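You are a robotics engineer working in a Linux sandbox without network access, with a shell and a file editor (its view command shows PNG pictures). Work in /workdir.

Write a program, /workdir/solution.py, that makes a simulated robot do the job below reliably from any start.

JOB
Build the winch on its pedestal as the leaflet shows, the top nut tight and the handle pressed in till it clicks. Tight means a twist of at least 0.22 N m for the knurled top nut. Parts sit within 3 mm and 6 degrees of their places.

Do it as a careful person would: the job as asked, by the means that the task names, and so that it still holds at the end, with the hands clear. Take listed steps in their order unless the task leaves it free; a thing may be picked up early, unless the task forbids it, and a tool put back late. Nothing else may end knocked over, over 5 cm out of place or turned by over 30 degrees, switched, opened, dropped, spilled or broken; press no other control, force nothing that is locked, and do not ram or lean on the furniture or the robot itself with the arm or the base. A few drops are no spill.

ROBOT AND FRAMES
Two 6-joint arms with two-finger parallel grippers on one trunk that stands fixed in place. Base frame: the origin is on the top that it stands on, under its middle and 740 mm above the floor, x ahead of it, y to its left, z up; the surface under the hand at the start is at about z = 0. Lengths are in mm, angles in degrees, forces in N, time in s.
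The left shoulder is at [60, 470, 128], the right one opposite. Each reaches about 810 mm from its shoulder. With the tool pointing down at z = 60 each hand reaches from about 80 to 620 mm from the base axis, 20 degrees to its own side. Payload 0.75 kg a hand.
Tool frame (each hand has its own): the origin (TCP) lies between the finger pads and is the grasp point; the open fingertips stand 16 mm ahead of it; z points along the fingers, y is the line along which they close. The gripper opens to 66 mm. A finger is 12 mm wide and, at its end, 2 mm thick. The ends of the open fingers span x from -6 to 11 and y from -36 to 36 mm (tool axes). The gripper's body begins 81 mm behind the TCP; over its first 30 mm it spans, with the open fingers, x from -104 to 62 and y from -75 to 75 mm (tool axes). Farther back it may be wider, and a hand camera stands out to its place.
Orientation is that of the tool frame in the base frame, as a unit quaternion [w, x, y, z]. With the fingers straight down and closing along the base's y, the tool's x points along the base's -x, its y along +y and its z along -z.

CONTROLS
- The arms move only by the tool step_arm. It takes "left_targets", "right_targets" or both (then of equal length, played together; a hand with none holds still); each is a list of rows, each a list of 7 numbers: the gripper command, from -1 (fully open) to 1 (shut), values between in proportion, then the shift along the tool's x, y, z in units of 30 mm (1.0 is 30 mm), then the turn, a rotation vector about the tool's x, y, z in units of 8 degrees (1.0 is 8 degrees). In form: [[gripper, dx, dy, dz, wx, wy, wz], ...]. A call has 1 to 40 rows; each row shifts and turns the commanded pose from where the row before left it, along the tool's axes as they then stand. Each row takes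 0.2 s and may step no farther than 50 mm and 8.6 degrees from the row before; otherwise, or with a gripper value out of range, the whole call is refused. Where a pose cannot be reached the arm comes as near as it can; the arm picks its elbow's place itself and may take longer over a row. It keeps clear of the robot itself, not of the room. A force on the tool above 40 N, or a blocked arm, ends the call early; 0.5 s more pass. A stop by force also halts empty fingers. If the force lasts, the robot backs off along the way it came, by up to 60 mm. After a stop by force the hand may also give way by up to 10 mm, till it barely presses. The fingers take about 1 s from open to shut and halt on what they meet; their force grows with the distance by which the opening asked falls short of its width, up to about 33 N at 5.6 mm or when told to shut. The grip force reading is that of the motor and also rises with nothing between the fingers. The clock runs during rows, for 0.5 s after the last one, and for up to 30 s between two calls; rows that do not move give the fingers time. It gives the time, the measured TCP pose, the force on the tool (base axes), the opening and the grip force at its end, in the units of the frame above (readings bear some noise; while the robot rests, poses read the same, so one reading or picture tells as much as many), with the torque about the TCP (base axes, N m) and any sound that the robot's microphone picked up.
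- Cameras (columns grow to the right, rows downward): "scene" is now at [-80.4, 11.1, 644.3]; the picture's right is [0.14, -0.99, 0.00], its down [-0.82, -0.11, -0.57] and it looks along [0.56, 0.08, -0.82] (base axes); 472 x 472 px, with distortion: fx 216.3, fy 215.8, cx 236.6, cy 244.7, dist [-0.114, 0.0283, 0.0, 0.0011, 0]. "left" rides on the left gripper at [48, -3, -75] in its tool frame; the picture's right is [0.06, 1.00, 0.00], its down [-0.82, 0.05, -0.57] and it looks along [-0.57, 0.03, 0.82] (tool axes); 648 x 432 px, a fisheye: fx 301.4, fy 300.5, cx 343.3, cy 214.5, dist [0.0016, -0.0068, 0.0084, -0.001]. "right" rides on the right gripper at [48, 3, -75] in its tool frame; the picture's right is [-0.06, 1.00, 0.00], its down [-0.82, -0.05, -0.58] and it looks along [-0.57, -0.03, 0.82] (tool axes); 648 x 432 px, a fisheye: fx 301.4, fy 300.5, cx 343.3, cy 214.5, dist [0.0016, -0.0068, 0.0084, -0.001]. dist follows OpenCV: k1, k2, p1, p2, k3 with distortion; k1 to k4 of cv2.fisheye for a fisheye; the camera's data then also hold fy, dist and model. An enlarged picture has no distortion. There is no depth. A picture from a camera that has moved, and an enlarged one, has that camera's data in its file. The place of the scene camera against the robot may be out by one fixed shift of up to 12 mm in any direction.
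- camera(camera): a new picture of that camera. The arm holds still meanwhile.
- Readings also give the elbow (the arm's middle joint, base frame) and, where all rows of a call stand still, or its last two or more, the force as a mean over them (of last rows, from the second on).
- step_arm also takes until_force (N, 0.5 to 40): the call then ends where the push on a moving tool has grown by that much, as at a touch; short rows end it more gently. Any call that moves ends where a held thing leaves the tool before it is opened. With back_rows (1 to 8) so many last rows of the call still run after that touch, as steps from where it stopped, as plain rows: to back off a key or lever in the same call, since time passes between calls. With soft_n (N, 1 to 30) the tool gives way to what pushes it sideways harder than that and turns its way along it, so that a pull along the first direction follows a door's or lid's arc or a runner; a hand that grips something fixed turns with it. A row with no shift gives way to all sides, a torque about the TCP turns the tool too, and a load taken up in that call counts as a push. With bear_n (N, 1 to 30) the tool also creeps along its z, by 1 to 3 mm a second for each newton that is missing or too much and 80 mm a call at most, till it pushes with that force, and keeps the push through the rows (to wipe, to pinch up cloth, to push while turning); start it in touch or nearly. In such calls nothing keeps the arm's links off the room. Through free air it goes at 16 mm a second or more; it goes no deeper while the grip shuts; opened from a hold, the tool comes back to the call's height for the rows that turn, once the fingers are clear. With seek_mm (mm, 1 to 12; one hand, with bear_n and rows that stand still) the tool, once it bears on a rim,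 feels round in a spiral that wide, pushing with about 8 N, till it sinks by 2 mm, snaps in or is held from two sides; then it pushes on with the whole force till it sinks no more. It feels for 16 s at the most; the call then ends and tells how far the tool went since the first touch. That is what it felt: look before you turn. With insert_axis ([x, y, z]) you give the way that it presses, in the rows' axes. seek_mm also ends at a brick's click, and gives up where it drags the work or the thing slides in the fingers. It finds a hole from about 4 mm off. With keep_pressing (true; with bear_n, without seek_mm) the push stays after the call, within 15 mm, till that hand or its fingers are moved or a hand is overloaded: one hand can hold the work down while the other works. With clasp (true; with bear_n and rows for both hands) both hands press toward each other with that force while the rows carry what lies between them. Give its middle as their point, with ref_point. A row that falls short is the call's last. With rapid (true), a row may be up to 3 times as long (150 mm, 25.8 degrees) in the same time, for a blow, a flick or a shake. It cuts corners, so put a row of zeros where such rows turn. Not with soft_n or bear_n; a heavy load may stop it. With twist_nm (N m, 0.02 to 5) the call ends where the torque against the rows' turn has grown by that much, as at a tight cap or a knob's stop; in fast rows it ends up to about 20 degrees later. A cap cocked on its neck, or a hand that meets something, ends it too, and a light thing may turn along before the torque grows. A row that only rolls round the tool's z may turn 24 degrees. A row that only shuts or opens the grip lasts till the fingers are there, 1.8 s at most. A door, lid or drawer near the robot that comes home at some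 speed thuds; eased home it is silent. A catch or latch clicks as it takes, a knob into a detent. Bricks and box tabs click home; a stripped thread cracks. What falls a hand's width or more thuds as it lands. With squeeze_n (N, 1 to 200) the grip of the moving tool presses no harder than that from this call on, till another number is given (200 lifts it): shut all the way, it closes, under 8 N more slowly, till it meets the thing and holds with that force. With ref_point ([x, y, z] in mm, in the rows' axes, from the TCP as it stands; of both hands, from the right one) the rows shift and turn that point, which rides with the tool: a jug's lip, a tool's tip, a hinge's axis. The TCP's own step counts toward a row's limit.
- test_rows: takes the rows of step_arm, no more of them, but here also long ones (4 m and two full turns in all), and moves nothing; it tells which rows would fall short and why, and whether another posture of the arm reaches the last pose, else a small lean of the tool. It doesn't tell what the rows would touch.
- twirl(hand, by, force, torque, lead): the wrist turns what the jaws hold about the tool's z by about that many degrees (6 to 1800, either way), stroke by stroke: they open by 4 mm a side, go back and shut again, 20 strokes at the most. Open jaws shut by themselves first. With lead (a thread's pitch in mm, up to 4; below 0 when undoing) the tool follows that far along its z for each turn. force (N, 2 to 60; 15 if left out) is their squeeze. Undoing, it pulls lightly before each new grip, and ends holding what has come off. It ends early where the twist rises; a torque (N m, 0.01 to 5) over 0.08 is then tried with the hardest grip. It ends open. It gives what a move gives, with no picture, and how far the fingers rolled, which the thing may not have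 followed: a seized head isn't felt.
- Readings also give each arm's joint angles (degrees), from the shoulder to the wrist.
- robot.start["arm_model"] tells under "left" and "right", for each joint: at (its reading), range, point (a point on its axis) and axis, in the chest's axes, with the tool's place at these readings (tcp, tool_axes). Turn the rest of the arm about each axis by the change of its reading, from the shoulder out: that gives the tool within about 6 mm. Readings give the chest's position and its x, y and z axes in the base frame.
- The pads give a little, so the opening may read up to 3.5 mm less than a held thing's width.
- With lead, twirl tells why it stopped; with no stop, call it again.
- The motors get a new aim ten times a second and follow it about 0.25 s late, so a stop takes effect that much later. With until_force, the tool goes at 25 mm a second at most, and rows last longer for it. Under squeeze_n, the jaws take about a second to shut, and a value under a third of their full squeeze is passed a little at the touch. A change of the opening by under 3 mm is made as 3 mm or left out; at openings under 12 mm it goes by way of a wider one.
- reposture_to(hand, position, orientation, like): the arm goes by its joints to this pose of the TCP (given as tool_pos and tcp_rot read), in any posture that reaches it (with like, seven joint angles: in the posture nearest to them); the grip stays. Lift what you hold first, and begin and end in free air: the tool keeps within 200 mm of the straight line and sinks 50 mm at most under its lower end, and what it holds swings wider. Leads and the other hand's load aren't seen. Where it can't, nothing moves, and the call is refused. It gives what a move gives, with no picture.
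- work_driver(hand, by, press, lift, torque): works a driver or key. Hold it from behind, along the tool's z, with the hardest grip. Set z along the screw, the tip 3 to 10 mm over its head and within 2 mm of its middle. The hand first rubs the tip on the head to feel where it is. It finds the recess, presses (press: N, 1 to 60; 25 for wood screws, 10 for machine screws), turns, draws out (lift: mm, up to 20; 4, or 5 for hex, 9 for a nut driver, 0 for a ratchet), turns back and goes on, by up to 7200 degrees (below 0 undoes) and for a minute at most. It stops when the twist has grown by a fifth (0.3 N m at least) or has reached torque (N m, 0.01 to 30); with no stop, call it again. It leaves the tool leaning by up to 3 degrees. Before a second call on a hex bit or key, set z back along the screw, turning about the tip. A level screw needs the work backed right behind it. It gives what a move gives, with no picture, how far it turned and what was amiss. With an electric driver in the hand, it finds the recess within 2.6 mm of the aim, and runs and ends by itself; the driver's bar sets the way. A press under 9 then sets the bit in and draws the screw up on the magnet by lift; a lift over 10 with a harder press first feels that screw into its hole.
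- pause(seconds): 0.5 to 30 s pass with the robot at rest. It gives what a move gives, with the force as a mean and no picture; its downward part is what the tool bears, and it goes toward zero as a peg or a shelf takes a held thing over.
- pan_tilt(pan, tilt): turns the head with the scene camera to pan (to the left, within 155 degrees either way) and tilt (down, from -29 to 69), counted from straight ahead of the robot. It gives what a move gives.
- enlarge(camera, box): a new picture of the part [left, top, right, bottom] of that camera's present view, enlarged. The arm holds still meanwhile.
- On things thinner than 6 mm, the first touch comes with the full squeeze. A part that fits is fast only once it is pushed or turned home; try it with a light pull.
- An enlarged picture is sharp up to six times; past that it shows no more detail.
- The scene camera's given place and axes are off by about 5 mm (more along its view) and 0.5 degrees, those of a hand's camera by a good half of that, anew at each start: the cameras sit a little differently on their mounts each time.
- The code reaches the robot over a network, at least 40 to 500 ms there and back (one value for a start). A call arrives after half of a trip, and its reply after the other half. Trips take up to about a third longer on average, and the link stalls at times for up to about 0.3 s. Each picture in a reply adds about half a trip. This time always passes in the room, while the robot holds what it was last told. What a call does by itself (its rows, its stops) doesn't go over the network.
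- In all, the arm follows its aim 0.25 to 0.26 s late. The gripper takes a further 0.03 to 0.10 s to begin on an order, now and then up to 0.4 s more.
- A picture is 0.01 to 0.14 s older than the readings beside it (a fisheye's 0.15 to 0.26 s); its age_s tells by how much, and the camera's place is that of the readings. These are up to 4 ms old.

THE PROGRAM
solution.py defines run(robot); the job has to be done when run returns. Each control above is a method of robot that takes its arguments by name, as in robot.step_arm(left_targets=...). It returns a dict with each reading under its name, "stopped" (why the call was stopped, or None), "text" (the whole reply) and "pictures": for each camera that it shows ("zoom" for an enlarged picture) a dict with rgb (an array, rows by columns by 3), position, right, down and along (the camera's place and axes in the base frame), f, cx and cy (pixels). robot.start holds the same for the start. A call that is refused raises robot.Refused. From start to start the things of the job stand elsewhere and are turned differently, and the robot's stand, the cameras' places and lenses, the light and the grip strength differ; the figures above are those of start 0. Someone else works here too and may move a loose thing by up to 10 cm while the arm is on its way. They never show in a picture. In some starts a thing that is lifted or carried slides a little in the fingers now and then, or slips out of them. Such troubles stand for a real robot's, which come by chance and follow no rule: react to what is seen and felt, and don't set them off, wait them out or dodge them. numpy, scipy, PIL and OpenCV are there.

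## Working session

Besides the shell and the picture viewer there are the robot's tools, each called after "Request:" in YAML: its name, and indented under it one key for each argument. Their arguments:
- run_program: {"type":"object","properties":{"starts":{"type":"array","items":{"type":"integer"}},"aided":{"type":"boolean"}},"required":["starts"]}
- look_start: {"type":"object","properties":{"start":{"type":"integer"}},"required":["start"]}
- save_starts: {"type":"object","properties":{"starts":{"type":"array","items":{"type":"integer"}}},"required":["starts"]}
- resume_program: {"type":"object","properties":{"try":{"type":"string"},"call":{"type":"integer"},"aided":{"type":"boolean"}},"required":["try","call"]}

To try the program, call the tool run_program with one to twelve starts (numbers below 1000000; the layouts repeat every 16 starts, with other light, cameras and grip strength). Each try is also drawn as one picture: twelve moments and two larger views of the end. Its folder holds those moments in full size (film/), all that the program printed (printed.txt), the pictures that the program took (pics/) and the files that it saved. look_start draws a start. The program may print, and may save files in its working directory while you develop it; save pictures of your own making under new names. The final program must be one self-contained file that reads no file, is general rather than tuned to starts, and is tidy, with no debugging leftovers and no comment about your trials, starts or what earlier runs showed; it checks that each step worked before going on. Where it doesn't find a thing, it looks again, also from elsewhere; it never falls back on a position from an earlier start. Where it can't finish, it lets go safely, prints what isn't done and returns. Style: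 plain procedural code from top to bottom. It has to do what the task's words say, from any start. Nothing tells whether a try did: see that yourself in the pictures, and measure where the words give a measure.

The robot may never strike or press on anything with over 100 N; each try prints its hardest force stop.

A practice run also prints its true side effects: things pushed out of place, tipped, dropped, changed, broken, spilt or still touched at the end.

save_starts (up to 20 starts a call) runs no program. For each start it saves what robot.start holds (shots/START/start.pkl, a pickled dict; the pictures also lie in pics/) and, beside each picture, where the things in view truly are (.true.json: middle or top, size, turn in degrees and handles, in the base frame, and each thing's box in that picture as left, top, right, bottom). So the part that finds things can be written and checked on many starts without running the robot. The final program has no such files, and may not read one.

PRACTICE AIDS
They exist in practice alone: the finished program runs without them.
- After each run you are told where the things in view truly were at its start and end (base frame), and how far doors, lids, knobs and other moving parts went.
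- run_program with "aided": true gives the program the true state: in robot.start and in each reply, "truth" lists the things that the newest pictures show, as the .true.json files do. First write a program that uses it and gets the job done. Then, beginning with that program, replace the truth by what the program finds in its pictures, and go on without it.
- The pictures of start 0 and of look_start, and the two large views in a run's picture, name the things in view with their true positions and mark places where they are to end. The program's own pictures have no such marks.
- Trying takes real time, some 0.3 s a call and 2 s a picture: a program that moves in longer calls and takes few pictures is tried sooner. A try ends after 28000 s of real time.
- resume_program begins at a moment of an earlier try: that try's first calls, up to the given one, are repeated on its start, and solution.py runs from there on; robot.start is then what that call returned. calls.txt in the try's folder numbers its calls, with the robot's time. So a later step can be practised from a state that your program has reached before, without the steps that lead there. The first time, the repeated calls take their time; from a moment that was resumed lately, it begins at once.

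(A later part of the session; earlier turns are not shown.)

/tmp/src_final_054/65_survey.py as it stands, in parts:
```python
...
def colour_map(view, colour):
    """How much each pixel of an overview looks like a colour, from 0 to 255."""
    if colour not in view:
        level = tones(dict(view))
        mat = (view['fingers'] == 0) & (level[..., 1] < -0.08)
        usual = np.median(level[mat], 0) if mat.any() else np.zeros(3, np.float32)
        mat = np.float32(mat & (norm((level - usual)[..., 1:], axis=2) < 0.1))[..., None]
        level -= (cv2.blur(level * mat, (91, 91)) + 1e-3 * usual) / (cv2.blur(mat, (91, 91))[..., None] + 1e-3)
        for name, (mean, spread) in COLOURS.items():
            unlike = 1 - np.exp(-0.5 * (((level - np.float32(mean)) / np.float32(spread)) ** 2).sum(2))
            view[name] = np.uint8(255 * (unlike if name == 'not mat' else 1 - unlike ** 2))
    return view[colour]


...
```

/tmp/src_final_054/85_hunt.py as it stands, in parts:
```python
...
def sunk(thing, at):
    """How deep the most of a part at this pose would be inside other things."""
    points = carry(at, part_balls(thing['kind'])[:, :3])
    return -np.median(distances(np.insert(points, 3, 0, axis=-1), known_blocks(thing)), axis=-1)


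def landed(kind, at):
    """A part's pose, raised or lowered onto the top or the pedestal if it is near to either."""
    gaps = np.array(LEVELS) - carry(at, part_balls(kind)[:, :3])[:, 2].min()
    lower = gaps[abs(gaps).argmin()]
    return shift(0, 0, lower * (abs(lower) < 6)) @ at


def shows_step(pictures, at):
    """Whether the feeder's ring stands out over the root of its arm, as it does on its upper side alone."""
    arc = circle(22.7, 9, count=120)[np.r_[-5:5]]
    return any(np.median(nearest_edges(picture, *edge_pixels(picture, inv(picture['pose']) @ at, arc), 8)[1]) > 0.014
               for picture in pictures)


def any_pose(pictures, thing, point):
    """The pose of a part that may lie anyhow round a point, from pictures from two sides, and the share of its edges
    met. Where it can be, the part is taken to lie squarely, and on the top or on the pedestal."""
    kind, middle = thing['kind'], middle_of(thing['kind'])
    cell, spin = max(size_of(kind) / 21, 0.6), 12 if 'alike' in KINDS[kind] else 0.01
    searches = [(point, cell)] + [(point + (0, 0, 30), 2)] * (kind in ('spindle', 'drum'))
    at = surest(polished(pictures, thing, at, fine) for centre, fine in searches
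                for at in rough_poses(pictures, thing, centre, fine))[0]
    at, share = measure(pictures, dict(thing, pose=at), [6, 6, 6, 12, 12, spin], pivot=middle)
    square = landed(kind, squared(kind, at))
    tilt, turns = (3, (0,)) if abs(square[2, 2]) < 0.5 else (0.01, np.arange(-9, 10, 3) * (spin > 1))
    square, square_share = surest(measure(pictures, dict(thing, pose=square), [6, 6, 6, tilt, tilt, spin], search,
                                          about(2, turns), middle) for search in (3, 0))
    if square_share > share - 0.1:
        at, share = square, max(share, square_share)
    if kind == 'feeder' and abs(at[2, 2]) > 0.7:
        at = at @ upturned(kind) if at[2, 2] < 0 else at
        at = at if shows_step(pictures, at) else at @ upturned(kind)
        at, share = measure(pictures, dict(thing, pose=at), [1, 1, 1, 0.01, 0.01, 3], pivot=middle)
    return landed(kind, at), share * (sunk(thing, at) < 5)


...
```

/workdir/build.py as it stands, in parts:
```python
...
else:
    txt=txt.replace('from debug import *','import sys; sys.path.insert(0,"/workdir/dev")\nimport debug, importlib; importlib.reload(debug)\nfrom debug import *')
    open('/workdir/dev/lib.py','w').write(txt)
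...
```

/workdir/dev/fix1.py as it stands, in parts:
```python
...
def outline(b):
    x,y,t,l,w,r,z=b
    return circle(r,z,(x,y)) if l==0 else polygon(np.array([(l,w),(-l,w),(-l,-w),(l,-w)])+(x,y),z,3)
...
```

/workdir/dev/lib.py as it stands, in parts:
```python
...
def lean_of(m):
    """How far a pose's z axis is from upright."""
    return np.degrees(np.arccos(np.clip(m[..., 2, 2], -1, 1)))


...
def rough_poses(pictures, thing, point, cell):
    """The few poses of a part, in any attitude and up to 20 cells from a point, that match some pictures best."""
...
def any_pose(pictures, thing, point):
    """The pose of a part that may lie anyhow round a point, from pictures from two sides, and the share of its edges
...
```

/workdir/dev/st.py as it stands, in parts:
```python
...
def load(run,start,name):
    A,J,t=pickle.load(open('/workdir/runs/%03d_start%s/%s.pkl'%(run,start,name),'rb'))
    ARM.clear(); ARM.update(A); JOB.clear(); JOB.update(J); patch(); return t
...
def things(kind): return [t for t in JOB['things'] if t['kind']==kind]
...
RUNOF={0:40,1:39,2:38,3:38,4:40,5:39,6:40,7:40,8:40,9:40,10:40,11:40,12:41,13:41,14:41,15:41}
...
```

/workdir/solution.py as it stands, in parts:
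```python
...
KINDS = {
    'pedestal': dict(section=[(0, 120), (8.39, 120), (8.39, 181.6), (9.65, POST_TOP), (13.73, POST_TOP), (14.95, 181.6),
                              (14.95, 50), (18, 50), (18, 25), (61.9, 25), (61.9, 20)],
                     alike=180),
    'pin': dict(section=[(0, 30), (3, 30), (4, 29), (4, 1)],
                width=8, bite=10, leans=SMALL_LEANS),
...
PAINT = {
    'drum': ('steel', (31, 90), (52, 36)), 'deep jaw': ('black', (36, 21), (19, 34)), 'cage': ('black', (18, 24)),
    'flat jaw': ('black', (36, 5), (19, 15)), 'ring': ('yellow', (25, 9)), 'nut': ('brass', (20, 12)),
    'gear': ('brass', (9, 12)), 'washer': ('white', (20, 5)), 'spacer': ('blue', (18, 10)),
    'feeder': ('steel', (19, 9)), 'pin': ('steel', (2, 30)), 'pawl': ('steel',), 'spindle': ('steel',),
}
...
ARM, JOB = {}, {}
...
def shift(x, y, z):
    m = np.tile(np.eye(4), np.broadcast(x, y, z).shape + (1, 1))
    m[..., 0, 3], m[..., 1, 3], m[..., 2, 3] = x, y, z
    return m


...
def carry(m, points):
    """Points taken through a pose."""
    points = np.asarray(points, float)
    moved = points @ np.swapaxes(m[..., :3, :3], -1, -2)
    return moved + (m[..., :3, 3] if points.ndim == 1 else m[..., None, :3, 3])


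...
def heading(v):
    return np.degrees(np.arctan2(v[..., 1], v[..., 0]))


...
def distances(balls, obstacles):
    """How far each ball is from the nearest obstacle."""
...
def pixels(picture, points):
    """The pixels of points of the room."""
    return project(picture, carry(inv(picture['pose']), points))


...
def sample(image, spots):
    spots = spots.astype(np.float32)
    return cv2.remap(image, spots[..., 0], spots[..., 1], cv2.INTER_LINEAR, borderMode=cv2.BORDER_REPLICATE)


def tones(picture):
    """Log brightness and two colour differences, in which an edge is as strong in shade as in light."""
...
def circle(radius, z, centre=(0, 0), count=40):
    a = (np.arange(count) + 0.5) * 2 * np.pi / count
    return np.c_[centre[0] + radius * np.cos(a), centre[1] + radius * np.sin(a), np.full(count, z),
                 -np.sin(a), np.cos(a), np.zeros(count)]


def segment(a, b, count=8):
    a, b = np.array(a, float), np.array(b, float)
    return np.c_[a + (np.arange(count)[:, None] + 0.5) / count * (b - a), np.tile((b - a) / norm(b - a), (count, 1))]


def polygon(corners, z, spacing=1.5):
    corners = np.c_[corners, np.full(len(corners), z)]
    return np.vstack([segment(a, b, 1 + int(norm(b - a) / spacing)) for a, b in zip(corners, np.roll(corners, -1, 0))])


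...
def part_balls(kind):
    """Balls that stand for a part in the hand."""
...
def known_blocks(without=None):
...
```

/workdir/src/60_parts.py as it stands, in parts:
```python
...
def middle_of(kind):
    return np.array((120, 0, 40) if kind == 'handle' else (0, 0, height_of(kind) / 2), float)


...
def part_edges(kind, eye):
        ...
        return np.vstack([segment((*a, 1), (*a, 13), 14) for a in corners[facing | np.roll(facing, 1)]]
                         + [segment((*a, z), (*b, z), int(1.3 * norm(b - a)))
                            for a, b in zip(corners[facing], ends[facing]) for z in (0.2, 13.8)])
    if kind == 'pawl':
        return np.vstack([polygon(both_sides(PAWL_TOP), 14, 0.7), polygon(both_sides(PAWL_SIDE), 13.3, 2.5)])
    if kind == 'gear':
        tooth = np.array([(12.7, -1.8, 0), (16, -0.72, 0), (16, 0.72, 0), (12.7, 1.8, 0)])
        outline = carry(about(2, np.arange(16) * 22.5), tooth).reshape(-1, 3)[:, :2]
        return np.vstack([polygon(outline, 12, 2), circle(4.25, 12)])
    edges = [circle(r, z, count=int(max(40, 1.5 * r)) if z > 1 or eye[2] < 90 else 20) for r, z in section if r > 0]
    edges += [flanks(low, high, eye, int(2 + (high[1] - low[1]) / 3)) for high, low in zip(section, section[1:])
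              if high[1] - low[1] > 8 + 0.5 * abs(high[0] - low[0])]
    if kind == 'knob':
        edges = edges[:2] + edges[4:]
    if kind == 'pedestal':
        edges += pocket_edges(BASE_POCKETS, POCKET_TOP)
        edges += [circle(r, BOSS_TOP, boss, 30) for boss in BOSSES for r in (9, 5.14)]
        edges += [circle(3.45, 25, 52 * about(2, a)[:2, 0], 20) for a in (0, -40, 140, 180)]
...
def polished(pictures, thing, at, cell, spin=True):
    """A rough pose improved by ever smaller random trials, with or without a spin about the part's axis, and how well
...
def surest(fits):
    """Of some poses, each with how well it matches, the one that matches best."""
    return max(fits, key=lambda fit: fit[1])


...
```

```bash
cd /workdir; grep -nE "pin down|TROUBLE|HARNESS|inspect cage" runs/056_start228/log.txt | cut -c1-150 | sed -n 1,50p; ls runs/056_start228/pk | tr '\n' ' '; ls runs/056_start228/*.pkl | xargs -n1 basename | tr '\n' ' '
```

```text
667:[ 824  683 p130] HARNESS slip cage [387.52 201.62 190.  ]
668:[ 828  685 p130] TROUBLE the cage slipped out 
673:[ 857  720 p144] pin down cage [470.  86.  12.] [491.45  68.41   6.14] lean 104.49 share 0.33
677:[ 870  736 p146] pin down cage [374. 174. 172.] [375.73 175.22 164.42] lean 67.94 share 0.38
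681:[ 881  744 p148] pin down cage [514.  90.  22.] [493.31  73.55  21.17] lean 92.35 share 0.27
685:[ 895  758 p150] pin down cage [314. 130.  32.] [314.56 140.85  22.9 ] lean 101.84 share 0.53
758:[1074  891 p159] inspect cage True [ 0.53 -0.53 -0.16  0.    0.    0.  ]
816:[1236 1000 p171] TROUBLE the spacer is not on its seat 
821:[1262 1032 p185] pin down spacer [378. 178. 165.] [387.53 169.16 170.98] lean 64.75 share 0.32
825:[1274 1047 p187] pin down spacer [470.  86.   5.] [472.4   64.31  20.85] lean 74.14 share 0.29
829:[1286 1059 p189] pin down spacer [398.  190.  188.1] [391.09 192.72 191.89] lean 68.63 share 0.36
833:[1297 1070 p191] pin down spacer [370. 198. 135.] [386.01 204.22 112.98] lean 0.0 share 0.67
899:[1457 1188 p204] TROUBLE the spacer is not on its seat 
904:[1484 1227 p218] pin down spacer [366.  190.  188.1] [362.1  208.71 165.77] lean 70.63 share 0.31
908:[1498 1249 p220] pin down spacer [386. 182. 105.] [386.15 203.73 112.95] lean 0.0 share 0.66
915:[1535 1266 p222] HARNESS slip spacer [388.12 206.38 222.35]
916:[1539 1269 p222] TROUBLE the spacer slipped out 
921:[1567 1298 p236] pin down spacer [370.  218.  188.1] [387.9  208.58 184.89] lean 35.01 share 0.66
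987:[1735 1415 p248] TROUBLE the spacer is not on its seat 
992:[1761 1442 p262] pin down spacer [382. 186. 105.] [385.64 204.45 112.39] lean 1.94 share 0.71
1061:[1913 1554 p274] TROUBLE the cage is not under the hand 
1066:[1941 1584 p288] pin down cage [522.  82.  12.] [511.15  72.66  21.07] lean 90.44 share 0.23
1070:[1956 1596 p290] pin down cage [318. 118.  12.] [317.26 139.34  13.31] lean 90.76 share 0.26
1074:[1968 1606 p292] pin down cage [362.  186.  195.1] [374.28 182.57 171.81] lean 97.45 share 0.16
1078:[1980 1616 p294] pin down cage [498.  94.  22.] [492.89  72.17   6.63] lean 91.8 share 0.43
1082:[1993 1627 p296] pin down cage [458.  86.  22.] [482.78  68.8   21.08] lean 90.42 share 0.37
1086:[2007 1641 p298] pin down cage [312.17 140.07  13.97] [325.47 130.99  10.07] lean 88.06 share 0.45
1094:[2093 1717 p348] pin down cage [-50. 430.  82.] [-63.42 404.25  86.11] lean 57.27 share 0.34
1098:[2102 1723 p350] pin down cage [-34. 410. 142.] [-44.56 420.25 127.28] lean 89.3 share 0.33
1102:[2117 1731 p352] pin down cage [ 726. -362.   12.] [ 722.78 -378.77   20.81] lean 89.87 share 0.3
1106:[2135 1740 p354] pin down cage [-46. 454.  32.] [-40.63 431.47  40.93] lean 90.93 share 0.09
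1110:[2145 1746 p356] pin down cage [-14. 394. 172.] [-17.33 409.05 192.21] lean 91.19 share 0.29
1114:[2154 1757 p358] pin down cage [312.17 140.07  13.97] [324.84 132.36  11.75] lean 89.21 share 0.3
1126:[2243 1847 p408] pin down cage [ 726. -378.   12.] [ 706.19 -357.07    6.59] lean 90.82 share 0.24
1130:[2250 1853 p410] pin down cage [ 730. -546.   12.] [ 737.12 -554.88   23.14] lean 76.15 share 0.29
1134:[2268 1865 p412] pin down cage [ 738. -350.   12.] [ 751.91 -327.15   20.82] lean 89.91 share 0.4
1138:[2275 1871 p414] pin down cage [ 526. -546.   12.] [ 524.59 -557.28   21.12] lean 93.34 share 0.4
1142:[2282 1879 p416] pin down cage [ 466. -546.   12.] [ 455.92 -557.63   20.69] lean 89.84 share 0.29
1146:[2297 1895 p418] pin down cage [312.17 140.07  13.97] [316.69 159.46  21.57] lean 86.42 share 0.39
1164:[2394 1995 p468] pin down cage [ 738. -390.   12.] [ 747.65 -414.01   20.92] lean 89.37 share 0.2
1168:[2404 2002 p470] pin down cage [ 710. -370.   12.] [ 738.18 -383.14   21.45] lean 93.76 share 0.1
1172:[2424 2012 p472] pin down cage [ 742. -366.   12.] [ 758.47 -384.35    5.99] lean 92.96 share 0.22
1176:[2433 2019 p474] pin down cage [ 714. -394.   12.] [ 746.13 -414.32   21.18] lean 90.93 share 0.26
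1180:[2443 2025 p476] pin down cage [ 722. -346.   12.] [ 740.24 -369.88   32.01] lean 90.28 share 0.06
1184:[2460 2037 p478] pin down cage [312.17 140.07  13.97] [317.23 139.15  13.01] lean 90.08 share 0.33
1205:[2460 2038 p478] TROUBLE no cage is to be seen 
1210:[2495 2069 p492] pin down cage [502.  86.  12.] [480.94  63.59   5.59] lean 90.08 share 0.24
1214:[2511 2080 p494] pin down cage [310. 126.  22.] [313.93 140.88  22.81] lean 102.68 share 0.57
1220:[2527 2089 p496] TROUBLE the cage is not where it was 
1225:[2553 2116 p510] pin down cage [494.  94.  22.] [492.05  72.83  14.42] lean 92.0 share 0.28
085.pkl 086.pkl 1026.pkl 1027.pkl 1028.pkl 1029.pkl 1030.pkl 1031.pkl 1032.pkl 1033.pkl 1034.pkl 1035.pkl 1036.pkl 1037.pkl 1050.pkl 1051.pkl 1052.pkl 1053.pkl 1054.pkl 1055.pkl 1056.pkl 1057.pkl 1058.pkl 1059.pkl 1060.pkl 1061.pkl 1110.pkl 1111.pkl 1112.pkl 1113.pkl 1114.pkl 1115.pkl 1116.pkl 1117.pkl 1118.pkl 1119.pkl 1120.pkl 1121.pkl 1170.pkl 1171.pkl 1172.pkl 1173.pkl 1174.pkl 1175.pkl 1176.pkl 1191.pkl 1192.pkl 1193.pkl 1194.pkl 1195.pkl 1196.pkl 1197.pkl 1198.pkl 1199.pkl 1248.pkl 1249.pkl 1250.pkl 1251.pkl 1252.pkl 1253.pkl 1254.pkl 1255.pkl 1256.pkl 1257.pkl 1306.pkl 1307.pkl 1308.pkl 1309.pkl 1310.pkl 1311.pkl 1312.pkl 1327.pkl 1328.pkl 1329.pkl 1330.pkl 1331.pkl 1332.pkl 1333.pkl 1334.pkl 1335.pkl 1384.pkl 1385.pkl 1386.pkl 1387.pkl 1388.pkl 1389.pkl 1390.pkl 1391.pkl 1392.pkl 1393.pkl 142.pkl 143.pkl 144.pkl 1442.pkl 1443.pkl 1444.pkl 1445.pkl 1446.pkl 1447.pkl 1448.pkl 1449.pkl 145.pkl 1450.pkl 146.pkl 147.pkl 148.pkl 149.pkl 1499.pkl 1500.pkl 1513.pkl 1514.pkl 1515.pkl 1516.pkl 1517.pkl 1518.pkl 1519.pkl 1520.pkl 1521.pkl 1570.pkl 1571.pkl 1572.pkl 1573.pkl 1574.pkl 1575.pkl 1576.pkl 1577.pkl 1578.pkl 1579.pkl 1628.pkl 1629.pkl 1630.pkl 1631.pkl 1632.pkl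 1633.pkl 1634.pkl 1683.pkl 1684.pkl 183.pkl 184.pkl 185.pkl 186.pkl 187.pkl 188.pkl 189.pkl 190.pkl 216.pkl 217.pkl 218.pkl 219.pkl 234.pkl 235.pkl 260.pkl 261.pkl 286.pkl 287.pkl 288.pkl 289.pkl 290.pkl 291.pkl 292.pkl 293.pkl 294.pkl 295.pkl 296.pkl 297.pkl 346.pkl 347.pkl 348.pkl 349.pkl 350.pkl 351.pkl 352.pkl 353.pkl 354.pkl 355.pkl 356.pkl 357.pkl 406.pkl 407.pkl 408.pkl 409.pkl 410.pkl 411.pkl 412.pkl 413.pkl 414.pkl 415.pkl 416.pkl 417.pkl 466.pkl 467.pkl 468.pkl 469.pkl 470.pkl 471.pkl 472.pkl 473.pkl 474.pkl 475.pkl 476.pkl 477.pkl 490.pkl 491.pkl 492.pkl 493.pkl 508.pkl 509.pkl 510.pkl 511.pkl 512.pkl 513.pkl 514.pkl 515.pkl 516.pkl 517.pkl 518.pkl 519.pkl 568.pkl 569.pkl 570.pkl 571.pkl 572.pkl 573.pkl 574.pkl 575.pkl 576.pkl 577.pkl 578.pkl 579.pkl 628.pkl 629.pkl 630.pkl 631.pkl 632.pkl 633.pkl 634.pkl 635.pkl 650.pkl 651.pkl 652.pkl 653.pkl 654.pkl 655.pkl 656.pkl 657.pkl 658.pkl 659.pkl 660.pkl 661.pkl 710.pkl 711.pkl 712.pkl 713.pkl 714.pkl 715.pkl 716.pkl 717.pkl 718.pkl 719.pkl 720.pkl 721.pkl 770.pkl 771.pkl 772.pkl 773.pkl 774.pkl 775.pkl 776.pkl 777.pkl 778.pkl 779.pkl 780.pkl 781.pkl 830.pkl 831.pkl 846.pkl 847.pkl 848.pkl 849.pkl 850.pkl 851.pkl 852.pkl 853.pkl 854.pkl 855.pkl 856.pkl 857.pkl 906.pkl 907.pkl 908.pkl 909.pkl 910.pkl 911.pkl 912.pkl 913.pkl 914.pkl 915.pkl 916.pkl 917.pkl 966.pkl 967.pkl 968.pkl 969.pkl 970.pkl 971.pkl 972.pkl 973.pkl 974.pkl 975.pkl 976.pkl 977.pkl step00.pkl step01.pkl step02.pkl step03.pkl step04.pkl step05.pkl step06.pkl step07.pkl step08.pkl step09.pkl trouble1236.pkl trouble1457.pkl trouble1539.pkl trouble1735.pkl trouble1913.pkl trouble2460.pkl trouble2527.pkl trouble2877.pkl trouble3285.pkl trouble3720.pkl trouble4037.pkl trouble4343.pkl trouble4760.pkl trouble5153.pkl trouble828.pkl views.pkl views_1297.pkl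 views_1498.pkl views_1567.pkl views_1761.pkl views_2007.pkl views_2154.pkl views_2297.pkl views_2460.pkl views_2511.pkl views_2621.pkl views_2746.pkl views_2857.pkl views_2940.pkl views_3057.pkl views_3182.pkl views_3270.pkl views_3350.pkl views_3465.pkl views_3592.pkl views_3720.pkl views_3792.pkl views_3910.pkl views_4026.pkl views_4098.pkl views_4221.pkl views_4332.pkl views_4408.pkl views_4540.pkl views_4672.pkl views_4760.pkl views_4824.pkl views_4958.pkl views_5067.pkl views_5153.pkl views_895.pkl 
```

```bash
cd /workdir; python - <<'E'
import sys; sys.path.insert(0,'/workdir/dev'); from ed import *
sub('src/85_hunt.py','''def shows_step(pictures, at):''','''def credit(pictures, thing, at):
    """How far a pose found by edges can be trusted: less if nothing bears the part there, and less if it lacks the
    part's colour."""
    kind, colour = thing['kind'], PAINT[thing['kind']][0]
    lowered = np.insert(carry(shift(0, 0, -12) @ at, part_balls(kind)[:, :3]), 3, 0, axis=1)
    borne = distances(lowered, known_blocks(thing) + JOB['unknown']).min() < 0
    body = carry(at, circle(*np.mean(KINDS[kind]['section'], 0))[:, :3])
    shown = np.mean([sample(colour_map(dict(picture), colour), pixels(picture, body[None])) for picture in pictures])
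    return (1 if borne else 0.7) * (1 if colour == 'steel' else np.interp(shown / 255, (0.1, 0.4), (0.7, 1)))


def shows_step(pictures, at):''')
sub('src/85_hunt.py','''    return landed(kind, at), share * (sunk(thing, at) < 5)
''','''    return landed(kind, at), share * (sunk(thing, at) < 5) * credit(pictures, thing, at)
''')
sub('src/65_survey.py','''        level = tones(dict(view))
''','''        level = tones(dict(view)).copy()
''')
E
python build.py >/dev/null; cp final_054.keep solution.py
cat > /tmp/t5.py <<'E'
exec(open('/workdir/dev/st.py').read())
rows=pickle.load(open('/tmp/pd.pkl','rb')); print(len(rows), rows[0])
P=[pickle.load(open('/workdir/runs/056_start229/pk/%03d.pkl'%n,'rb')) for n in (104,105)]
cv2.imwrite('/workdir/v/a.png',np.hstack([p['rgb'][:,:,::-1] for p in P]))
print([(p['scale'],p['pose'][:3,3]) for p in P])
load(56,229,'trouble398'); print(JOB['pedestal'][:3,3],heading(JOB['pedestal'][:,0]))
E
python /tmp/t5.py; grep -iE "gear" runs/056_start229/printed.txt | tail -5 | cut -c1-400
```

```text
283 ('/workdir/runs/047_start33', 'trouble342', 97, 'feeder', array([ 210. , -238. ,    4.5]), array([ 191.91, -257.03,    4.  ]), 0.0, 0.63, 999)
[(np.float64(6.914472397993343), array([357.5 ,  37.93, 348.23])), (np.float64(6.982404270194191), array([446.19,  39.31, 344.76]))]
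[374.95   1.46   0.  ] 0.2574872661358114
Mishap: the gear is not under the hand.
Mishap: the gear is not where it was.
Mishap: no hand can take the gear.
Not done: the right arm was stopped on its way: out of reach. Still to fit: gear, pawl, pawl, washer, cage, spacer, cage, drum, pawl, pawl, deep jaw, ring, flat jaw, feeder, nut, spindle, handle.
done 3 real 818 s troubles ['398 the gear slipped out', '588 the gear is not under the hand', '676 the gear is not where it was', '706 no hand can take the gear', '741 the right arm was stopped on its way: out of reach', '754 the right arm was stopped on its way: out of reach', '767 the right arm was stopped on its way: out of reach', '781 the right arm was stopped on its way: out of reach', '795 
```

View /workdir/v/a.png

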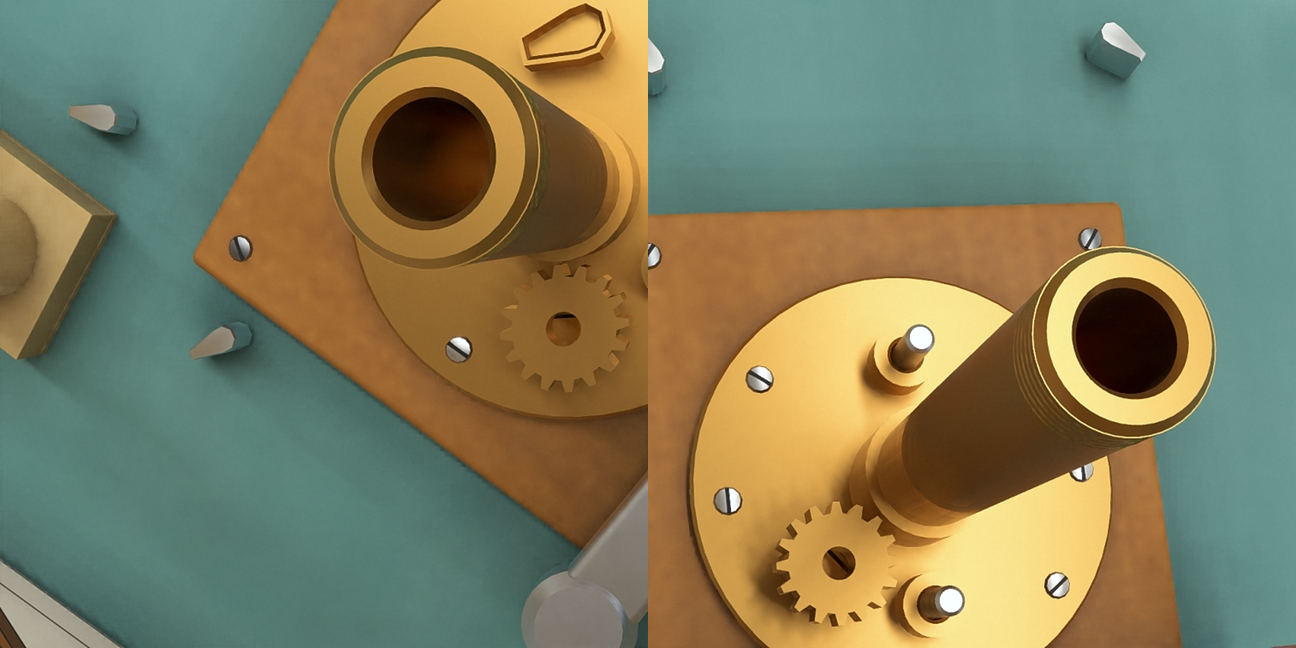

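```bash
cd /workdir; cat > /tmp/t6.py <<'E'
exec(open('/workdir/dev/st.py').read())
import time; DBG['draw']=False
load(56,229,'trouble398'); g=[t for t in things('gear') if t['state']=='lost'][0]
P=[pickle.load(open('/workdir/runs/056_start229/pk/%03d.pkl'%n,'rb')) for n in (104,105)]
def wide(pt,cell):
    t=time.time()
    at=surest(polished(P,g,a,cell) for a in rough_poses(P,g,pt,cell))
    m=carry(at[0],middle_of('gear'))
    print('cell',cell,'from',pt.round(),'->',m.round(1),'lean %.0f match %.3f %.1fs'%(lean_of(at[0]),at[1],time.time()-t),flush=True)
    return m
c=JOB['pedestal'][:3,3]
for off in ((40,42,35),(40,-42,35),(-40,42,35),(0,45,35),(45,0,35)):
    for cell in (1.3,2):
        m=wide(c+off,cell)
at,s=any_pose(P,g,np.array([402.,2,189])); print(carry(at,middle_of('gear')),s)
at,s=any_pose(P,g,c+(30,22,44)); print(carry(at,middle_of('gear')),lean_of(at),s)
E
timeout 560 python /tmp/t6.py
```

```text
cell 1.3 from [415.  43.  35.] -> [435.   15.9  66.5] lean 75 match 1.182 5.6s
cell 2 from [415.  43.  35.] -> [431.6   8.5  78. ] lean 77 match 1.389 5.9s
cell 1.3 from [415. -41.  35.] -> [424.3 -68.2  42.5] lean 70 match 1.905 6.0s
cell 2 from [415. -41.  35.] -> [422.9 -67.9  43.5] lean 69 match 1.806 6.3s
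cell 1.3 from [335.  43.  35.] -> [305.3  28.7  54. ] lean 115 match 1.040 6.4s
cell 2 from [335.  43.  35.] -> [293.5  35.8  28.7] lean 115 match 0.877 5.6s
cell 1.3 from [375.  46.  35.] -> [393.2  11.3  29.6] lean 81 match 0.646 5.2s
cell 2 from [375.  46.  35.] -> [371.4  -0.5  70.9] lean 99 match 0.814 5.1s
cell 1.3 from [420.   1.  35.] -> [435.1   7.   66.7] lean 75 match 1.186 5.9s
cell 2 from [420.   1.  35.] -> [431.8   5.7  78.4] lean 78 match 1.372 5.8s
[404.39  11.98 170.05] 0.419485294117647
[421.83  29.61  15.7 ] 89.74300898250758 0.6521739130434783
```

```bash
cd /workdir; cat > /tmp/t7.py <<'E'
exec(open('/workdir/dev/st.py').read())
import time,re; DBG['draw']=False
rows=pickle.load(open('/tmp/pd.pkl','rb'))
rows=[r for r in rows if r[7]>=0.46]
true=[r for r in rows if r[8]<14]; false=[r for r in rows if r[8]>=14]
print(len(true),len(false))
c0=lib.credit; last={}
def c(*a): last['c']=c0(*a); return last['c']
lib.credit=c
for d,state,n,kind,pt,mid,lean,share,dist in true+false[:45]:
    run,start=map(int,re.findall(r'(\d+)_start(\d+)',d)[0])
    try: load(run,start,state)
    except Exception as e: print(d,e); continue
    lost=[t for t in things(kind) if t['state']=='lost']
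    if not lost: continue
    P=[pickle.load(open(d+'/pk/%03d.pkl'%(n-k),'rb')) for k in (2,1)]
    at,s=any_pose(P,lost[0],pt)
    print('TRUE ' if dist<14 else 'false',run,start,n,kind,carry(at,middle_of(kind)).round(),'lean %.0f old %.2f new %.2f credit %.2f'%(lean_of(at),share,s,last['c']),flush=True)
E
OMP_NUM_THREADS=1 timeout 570 python /tmp/t7.py
```

```text
136 78Traceback (most recent call last):
  File "/tmp/t7.py", line 17, in <module>
    at,s=any_pose(P,lost[0],pt)
         ~~~~~~~~^^^^^^^^^^^^^^
  File "/workdir/dev/lib.py", line 2576, in any_pose
    at = surest(polished(pictures, thing, at, fine) for centre, fine in searches
         ~~~~~~^^^^^^^^^^^^^^^^^^^^^^^^^^^^^^^^^^^^^^^^^^^^^^^^^^^^^^^^^^^^^^^^^
                for at in rough_poses(pictures, thing, centre, fine))[0]
                ^^^^^^^^^^^^^^^^^^^^^^^^^^^^^^^^^^^^^^^^^^^^^^^^^^^^^
  File "/workdir/dev/lib.py", line 1351, in surest
    return max(fits, key=lambda fit: fit[1])
  File "/workdir/dev/lib.py", line 2577, in <genexpr>
    for at in rough_poses(pictures, thing, centre, fine))[0]
              ~~~~~~~~~~~^^^^^^^^^^^^^^^^^^^^^^^^^^^^^^^
  File "/workdir/dev/lib.py", line 2524, in rough_poses
    seen, edges, weight = spread_edges(picture, thing, at, 3 * cell)
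                          ~~~~~~~~~~~~^^^^^^^^^^^^^^^^^^^^^^^^^^^^^^
  File "/workdir/dev/lib.py", line 1320, in spread_edges
    cells = np.round(project(picture, carry(seen, edges[:, :3])) / picture['scale'] / spacing)
                                                                   ~~~~~~~^^^^^^^^^
KeyError: 'scale'
```

```bash
cd /workdir; cat > /tmp/t8.py <<'E'
exec(open('/workdir/dev/st.py').read())
import time; DBG['draw']=False
load(56,229,'trouble398'); g=[t for t in things('gear') if t['state']=='lost'][0]
P=[pickle.load(open('/workdir/runs/056_start229/pk/%03d.pkl'%n,'rb')) for n in (104,105)]
r=least_squares(lambda x:np.r_[pixels(P[0],x)-(563,328),pixels(P[1],x)-(190,563)],[400.,0,30]); print(r.x,r.fun)
for off in ((0,0,0),(8,-8,0),(-12,10,5)):
    t=time.time(); at,s=any_pose(P,g,r.x-(0,0,6)+off); print(carry(at,middle_of('gear')),lean_of(at),s,time.time()-t)
E
python /tmp/t8.py; sed -i "s/    at,s=any_pose(P,lost\[0\],pt)/    [p.setdefault('scale',p['f']\/norm(p['pose'][:3,3]-pt)) for p in P]; at,s=any_pose(P,lost[0],pt)/" /tmp/t7.py
```

```text
[402.29  22.72  51.04] [ 2.64  1.9  -0.39 -3.32]
[402.27  23.55  45.83] 0.0 0.6029411764705882 6.81066107749939
[423.42  25.04  15.75] 90.40290848057124 0.6131386861313869 6.911712646484375
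[402.26  23.54  45.74] 1.2074182697257333e-06 0.5992647058823529 6.772533416748047
```

```bash
cd /workdir; python - <<'E'
import sys; sys.path.insert(0,'/workdir/dev'); from ed import *
sub('src/60_parts.py','''        return np.vstack([polygon(outline, 12, 2), circle(4.25, 12)])
''','''        if eye[2] > 0.5 * norm(eye[:2]):
            return np.vstack([polygon(outline, 12, 2), circle(4.25, 12)])
        tips = outline[norm(outline, axis=1) > 15]
        edges = np.vstack([polygon(outline, z, 2) for z in (0, 12)] + [segment((*a, 1), (*a, 11), 6) for a in tips])
        return edges[edges[:, :2] @ eye[:2] > 0]
''')
E
python build.py >/dev/null; cp final_054.keep solution.py
(OMP_NUM_THREADS=1 timeout 400 python /tmp/t6.py > /tmp/o6.txt 2>&1 &)
sed -i "s/^rows=\[r for r in rows if r\[7\]>=0.46\]/rows=[r for r in rows if r[7]>=0.46 and r[3] in sys.argv[1:]]/" /tmp/t7.py
OMP_NUM_THREADS=1 timeout 500 python /tmp/t7.py gear; cat /tmp/o6.txt;  python /tmp/t8.py
```

```text
5 6
TRUE  48 52 116 gear [424.  85.   6.] lean 0 old 0.58 new 0.58 credit 1.00
TRUE  48 55 113 gear [251. -19.   6.] lean 0 old 0.76 new 0.76 credit 1.00
TRUE  53 74 108 gear [ 139. -183.    6.] lean 0 old 0.72 new 0.72 credit 1.00
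TRUE  53 76 110 gear [213. -90.   6.] lean 0 old 0.57 new 0.57 credit 1.00
TRUE  56 224 113 gear [ 303. -216.    6.] lean 0 old 0.79 new 0.79 credit 1.00
false 51 68 133 gear [592. -90.   6.] lean 0 old 0.49 new 0.49 credit 1.00
false 51 68 135 gear [593. -90.   6.] lean 0 old 0.65 new 0.65 credit 1.00
false 56 229 106 gear [417.  -6. 206.] lean 90 old 0.61 new 0.14 credit 0.70
false 56 229 144 gear [400. -30. 182.] lean 70 old 0.60 new 0.16 credit 0.70
false 56 229 160 gear [  26. -372.   10.] lean 69 old 0.60 new 0.11 credit 0.70
false 56 229 174 gear [ -37. -439.   10.] lean 72 old 0.61 new 0.11 credit 0.70
cell 1.3 from [415.  43.  35.] -> [423.8  16.7  55.5] lean 68 match 0.505 8.5s
cell 2 from [415.  43.  35.] -> [433.8  14.2  67.5] lean 79 match 0.478 8.9s
cell 1.3 from [415. -41.  35.] -> [428.9 -62.3  57.4] lean 71 match 0.681 7.8s
cell 2 from [415. -41.  35.] -> [431.5 -64.9  51.9] lean 69 match 0.758 8.2s
cell 1.3 from [335.  43.  35.] -> [322.1  15.5  60.4] lean 65 match 0.385 7.6s
cell 2 from [335.  43.  35.] -> [357.4   6.3  29.9] lean 91 match 0.671 7.4s
cell 1.3 from [375.  46.  35.] -> [391.5  29.9  55. ] lean 84 match 0.416 8.1s
cell 2 from [375.  46.  35.] -> [392.6  14.4  45.4] lean 83 match 0.668 7.3s
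cell 1.3 from [420.   1.  35.] -> [431.1  19.2  65. ] lean 94 match 0.472 8.6s
cell 2 from [420.   1.  35.] -> [375.8 -15.   64.4] lean 23 match 0.490 7.8s
[402.29  22.72  51.04] [ 2.64  1.9  -0.39 -3.32]
[402.27  23.55  45.83] 0.0 0.6029411764705882 9.424658298492432
[402.25  23.54  45.69] 1.4787793334710982e-06 0.6029411764705882 8.928409337997437
[402.24  23.54  45.66] 0.0 0.5955882352941176 8.565376996994019
```

```bash
cd /workdir; python - <<'E'
exec(open('/workdir/dev/st.py').read())
for n in range(16):
    load(RUNOF[n],n,'step00')
    U=np.array(JOB['unknown']).reshape(-1,7)
    P=np.array([carry(t['pose'],middle_of(t['kind'])) for t in JOB['things']])
    if len(U): 
        D=cdist(P[:,:2],U[:,:2]).min(1)
        print(n,len(U),U[:,:2].min(0),U[:,:2].max(0),'nearest parts',np.sort(D)[:4].round())
    else: print(n,'none')
load(56,228,'step00'); print(np.array(JOB['unknown'])[:,:2])
E
grep -nE "STOP|stopped|force" runs/056_start228/log.txt | cut -c1-170 | head; tail -12 runs/056_start228/printed.txt | cut -c1-300
```

```text
0 9 [ 710. -500.] [770. 670.] nearest parts [224. 272. 321. 356.]
1 7 [ 680. -560.] [ 740. -500.] nearest parts [264. 353. 414. 475.]
2 10 [620. 550.] [680. 640.] nearest parts [269. 342. 411. 503.]
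3 17 [680. 550.] [770. 670.] nearest parts [321. 397. 502. 575.]
4 4 [ 740. -380.] [ 770. -350.] nearest parts [310. 353. 427. 452.]
5 none
6 22 [ 620. -560.] [740. 670.] nearest parts [220. 304. 314. 341.]
7 6 [ 680. -440.] [ 740. -410.] nearest parts [238. 312. 343. 351.]
8 9 [ 740. -500.] [770. 670.] nearest parts [304. 348. 383. 404.]
9 10 [ 590. -500.] [680. 670.] nearest parts [166. 237. 354. 358.]
10 8 [ 710. -500.] [770. 670.] nearest parts [256. 258. 313. 341.]
11 6 [ 680. -440.] [ 740. -410.] nearest parts [251. 313. 353. 376.]
12 4 [ 680. -500.] [ 710. -470.] nearest parts [326. 360. 381. 432.]
13 19 [ 620. -560.] [740. 670.] nearest parts [240. 252. 350. 364.]
14 19 [680. 550.] [770. 670.] nearest parts [410. 418. 436. 482.]
15 20 [680. 550.] [770. 670.] nearest parts [267. 335. 361. 486.]
[[ 740. -380.]
 [ 740. -350.]
 [ 770. -380.]
 [ 770. -350.]]
636:[ 737  623 p123] STOPPED left stopped in row 3 (left hand): the force on the tool passed its limit at 41 N (the readings are from after the stop); the commanded pose 
755:[1071  888 p158] STOPPED left stopped in row 4 (left hand): the force on the tool passed its limit at 40 N (the readings are from after the stop); the commanded pose 
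Mishap: the cage is not under the hand.
Mishap: no cage is to be seen.
Mishap: the cage is not where it was.
Mishap: the cage is not where it was.
Mishap: the cage is not where it was.
Mishap: no cage is to be seen.
Mishap: the cage is not where it was.
Mishap: the cage is not where it was.
Mishap: no cage is to be seen.
Mishap: no cage is to be seen.
Not done: no cage is to be seen. Still to fit: cage, drum, pawl, pawl, deep jaw, ring, flat jaw, feeder, nut, spindle, handle.
done 9 real 4089 s troubles ['828 the cage slipped out', '1236 the spacer is not on its seat', '1457 the spacer is not on its seat', '1539 the spacer slipped out', '1735 the spacer is not on its seat', '1913 the cage is not under the hand', '2460 no cage is to be seen', '2527 the cage is not where i
```

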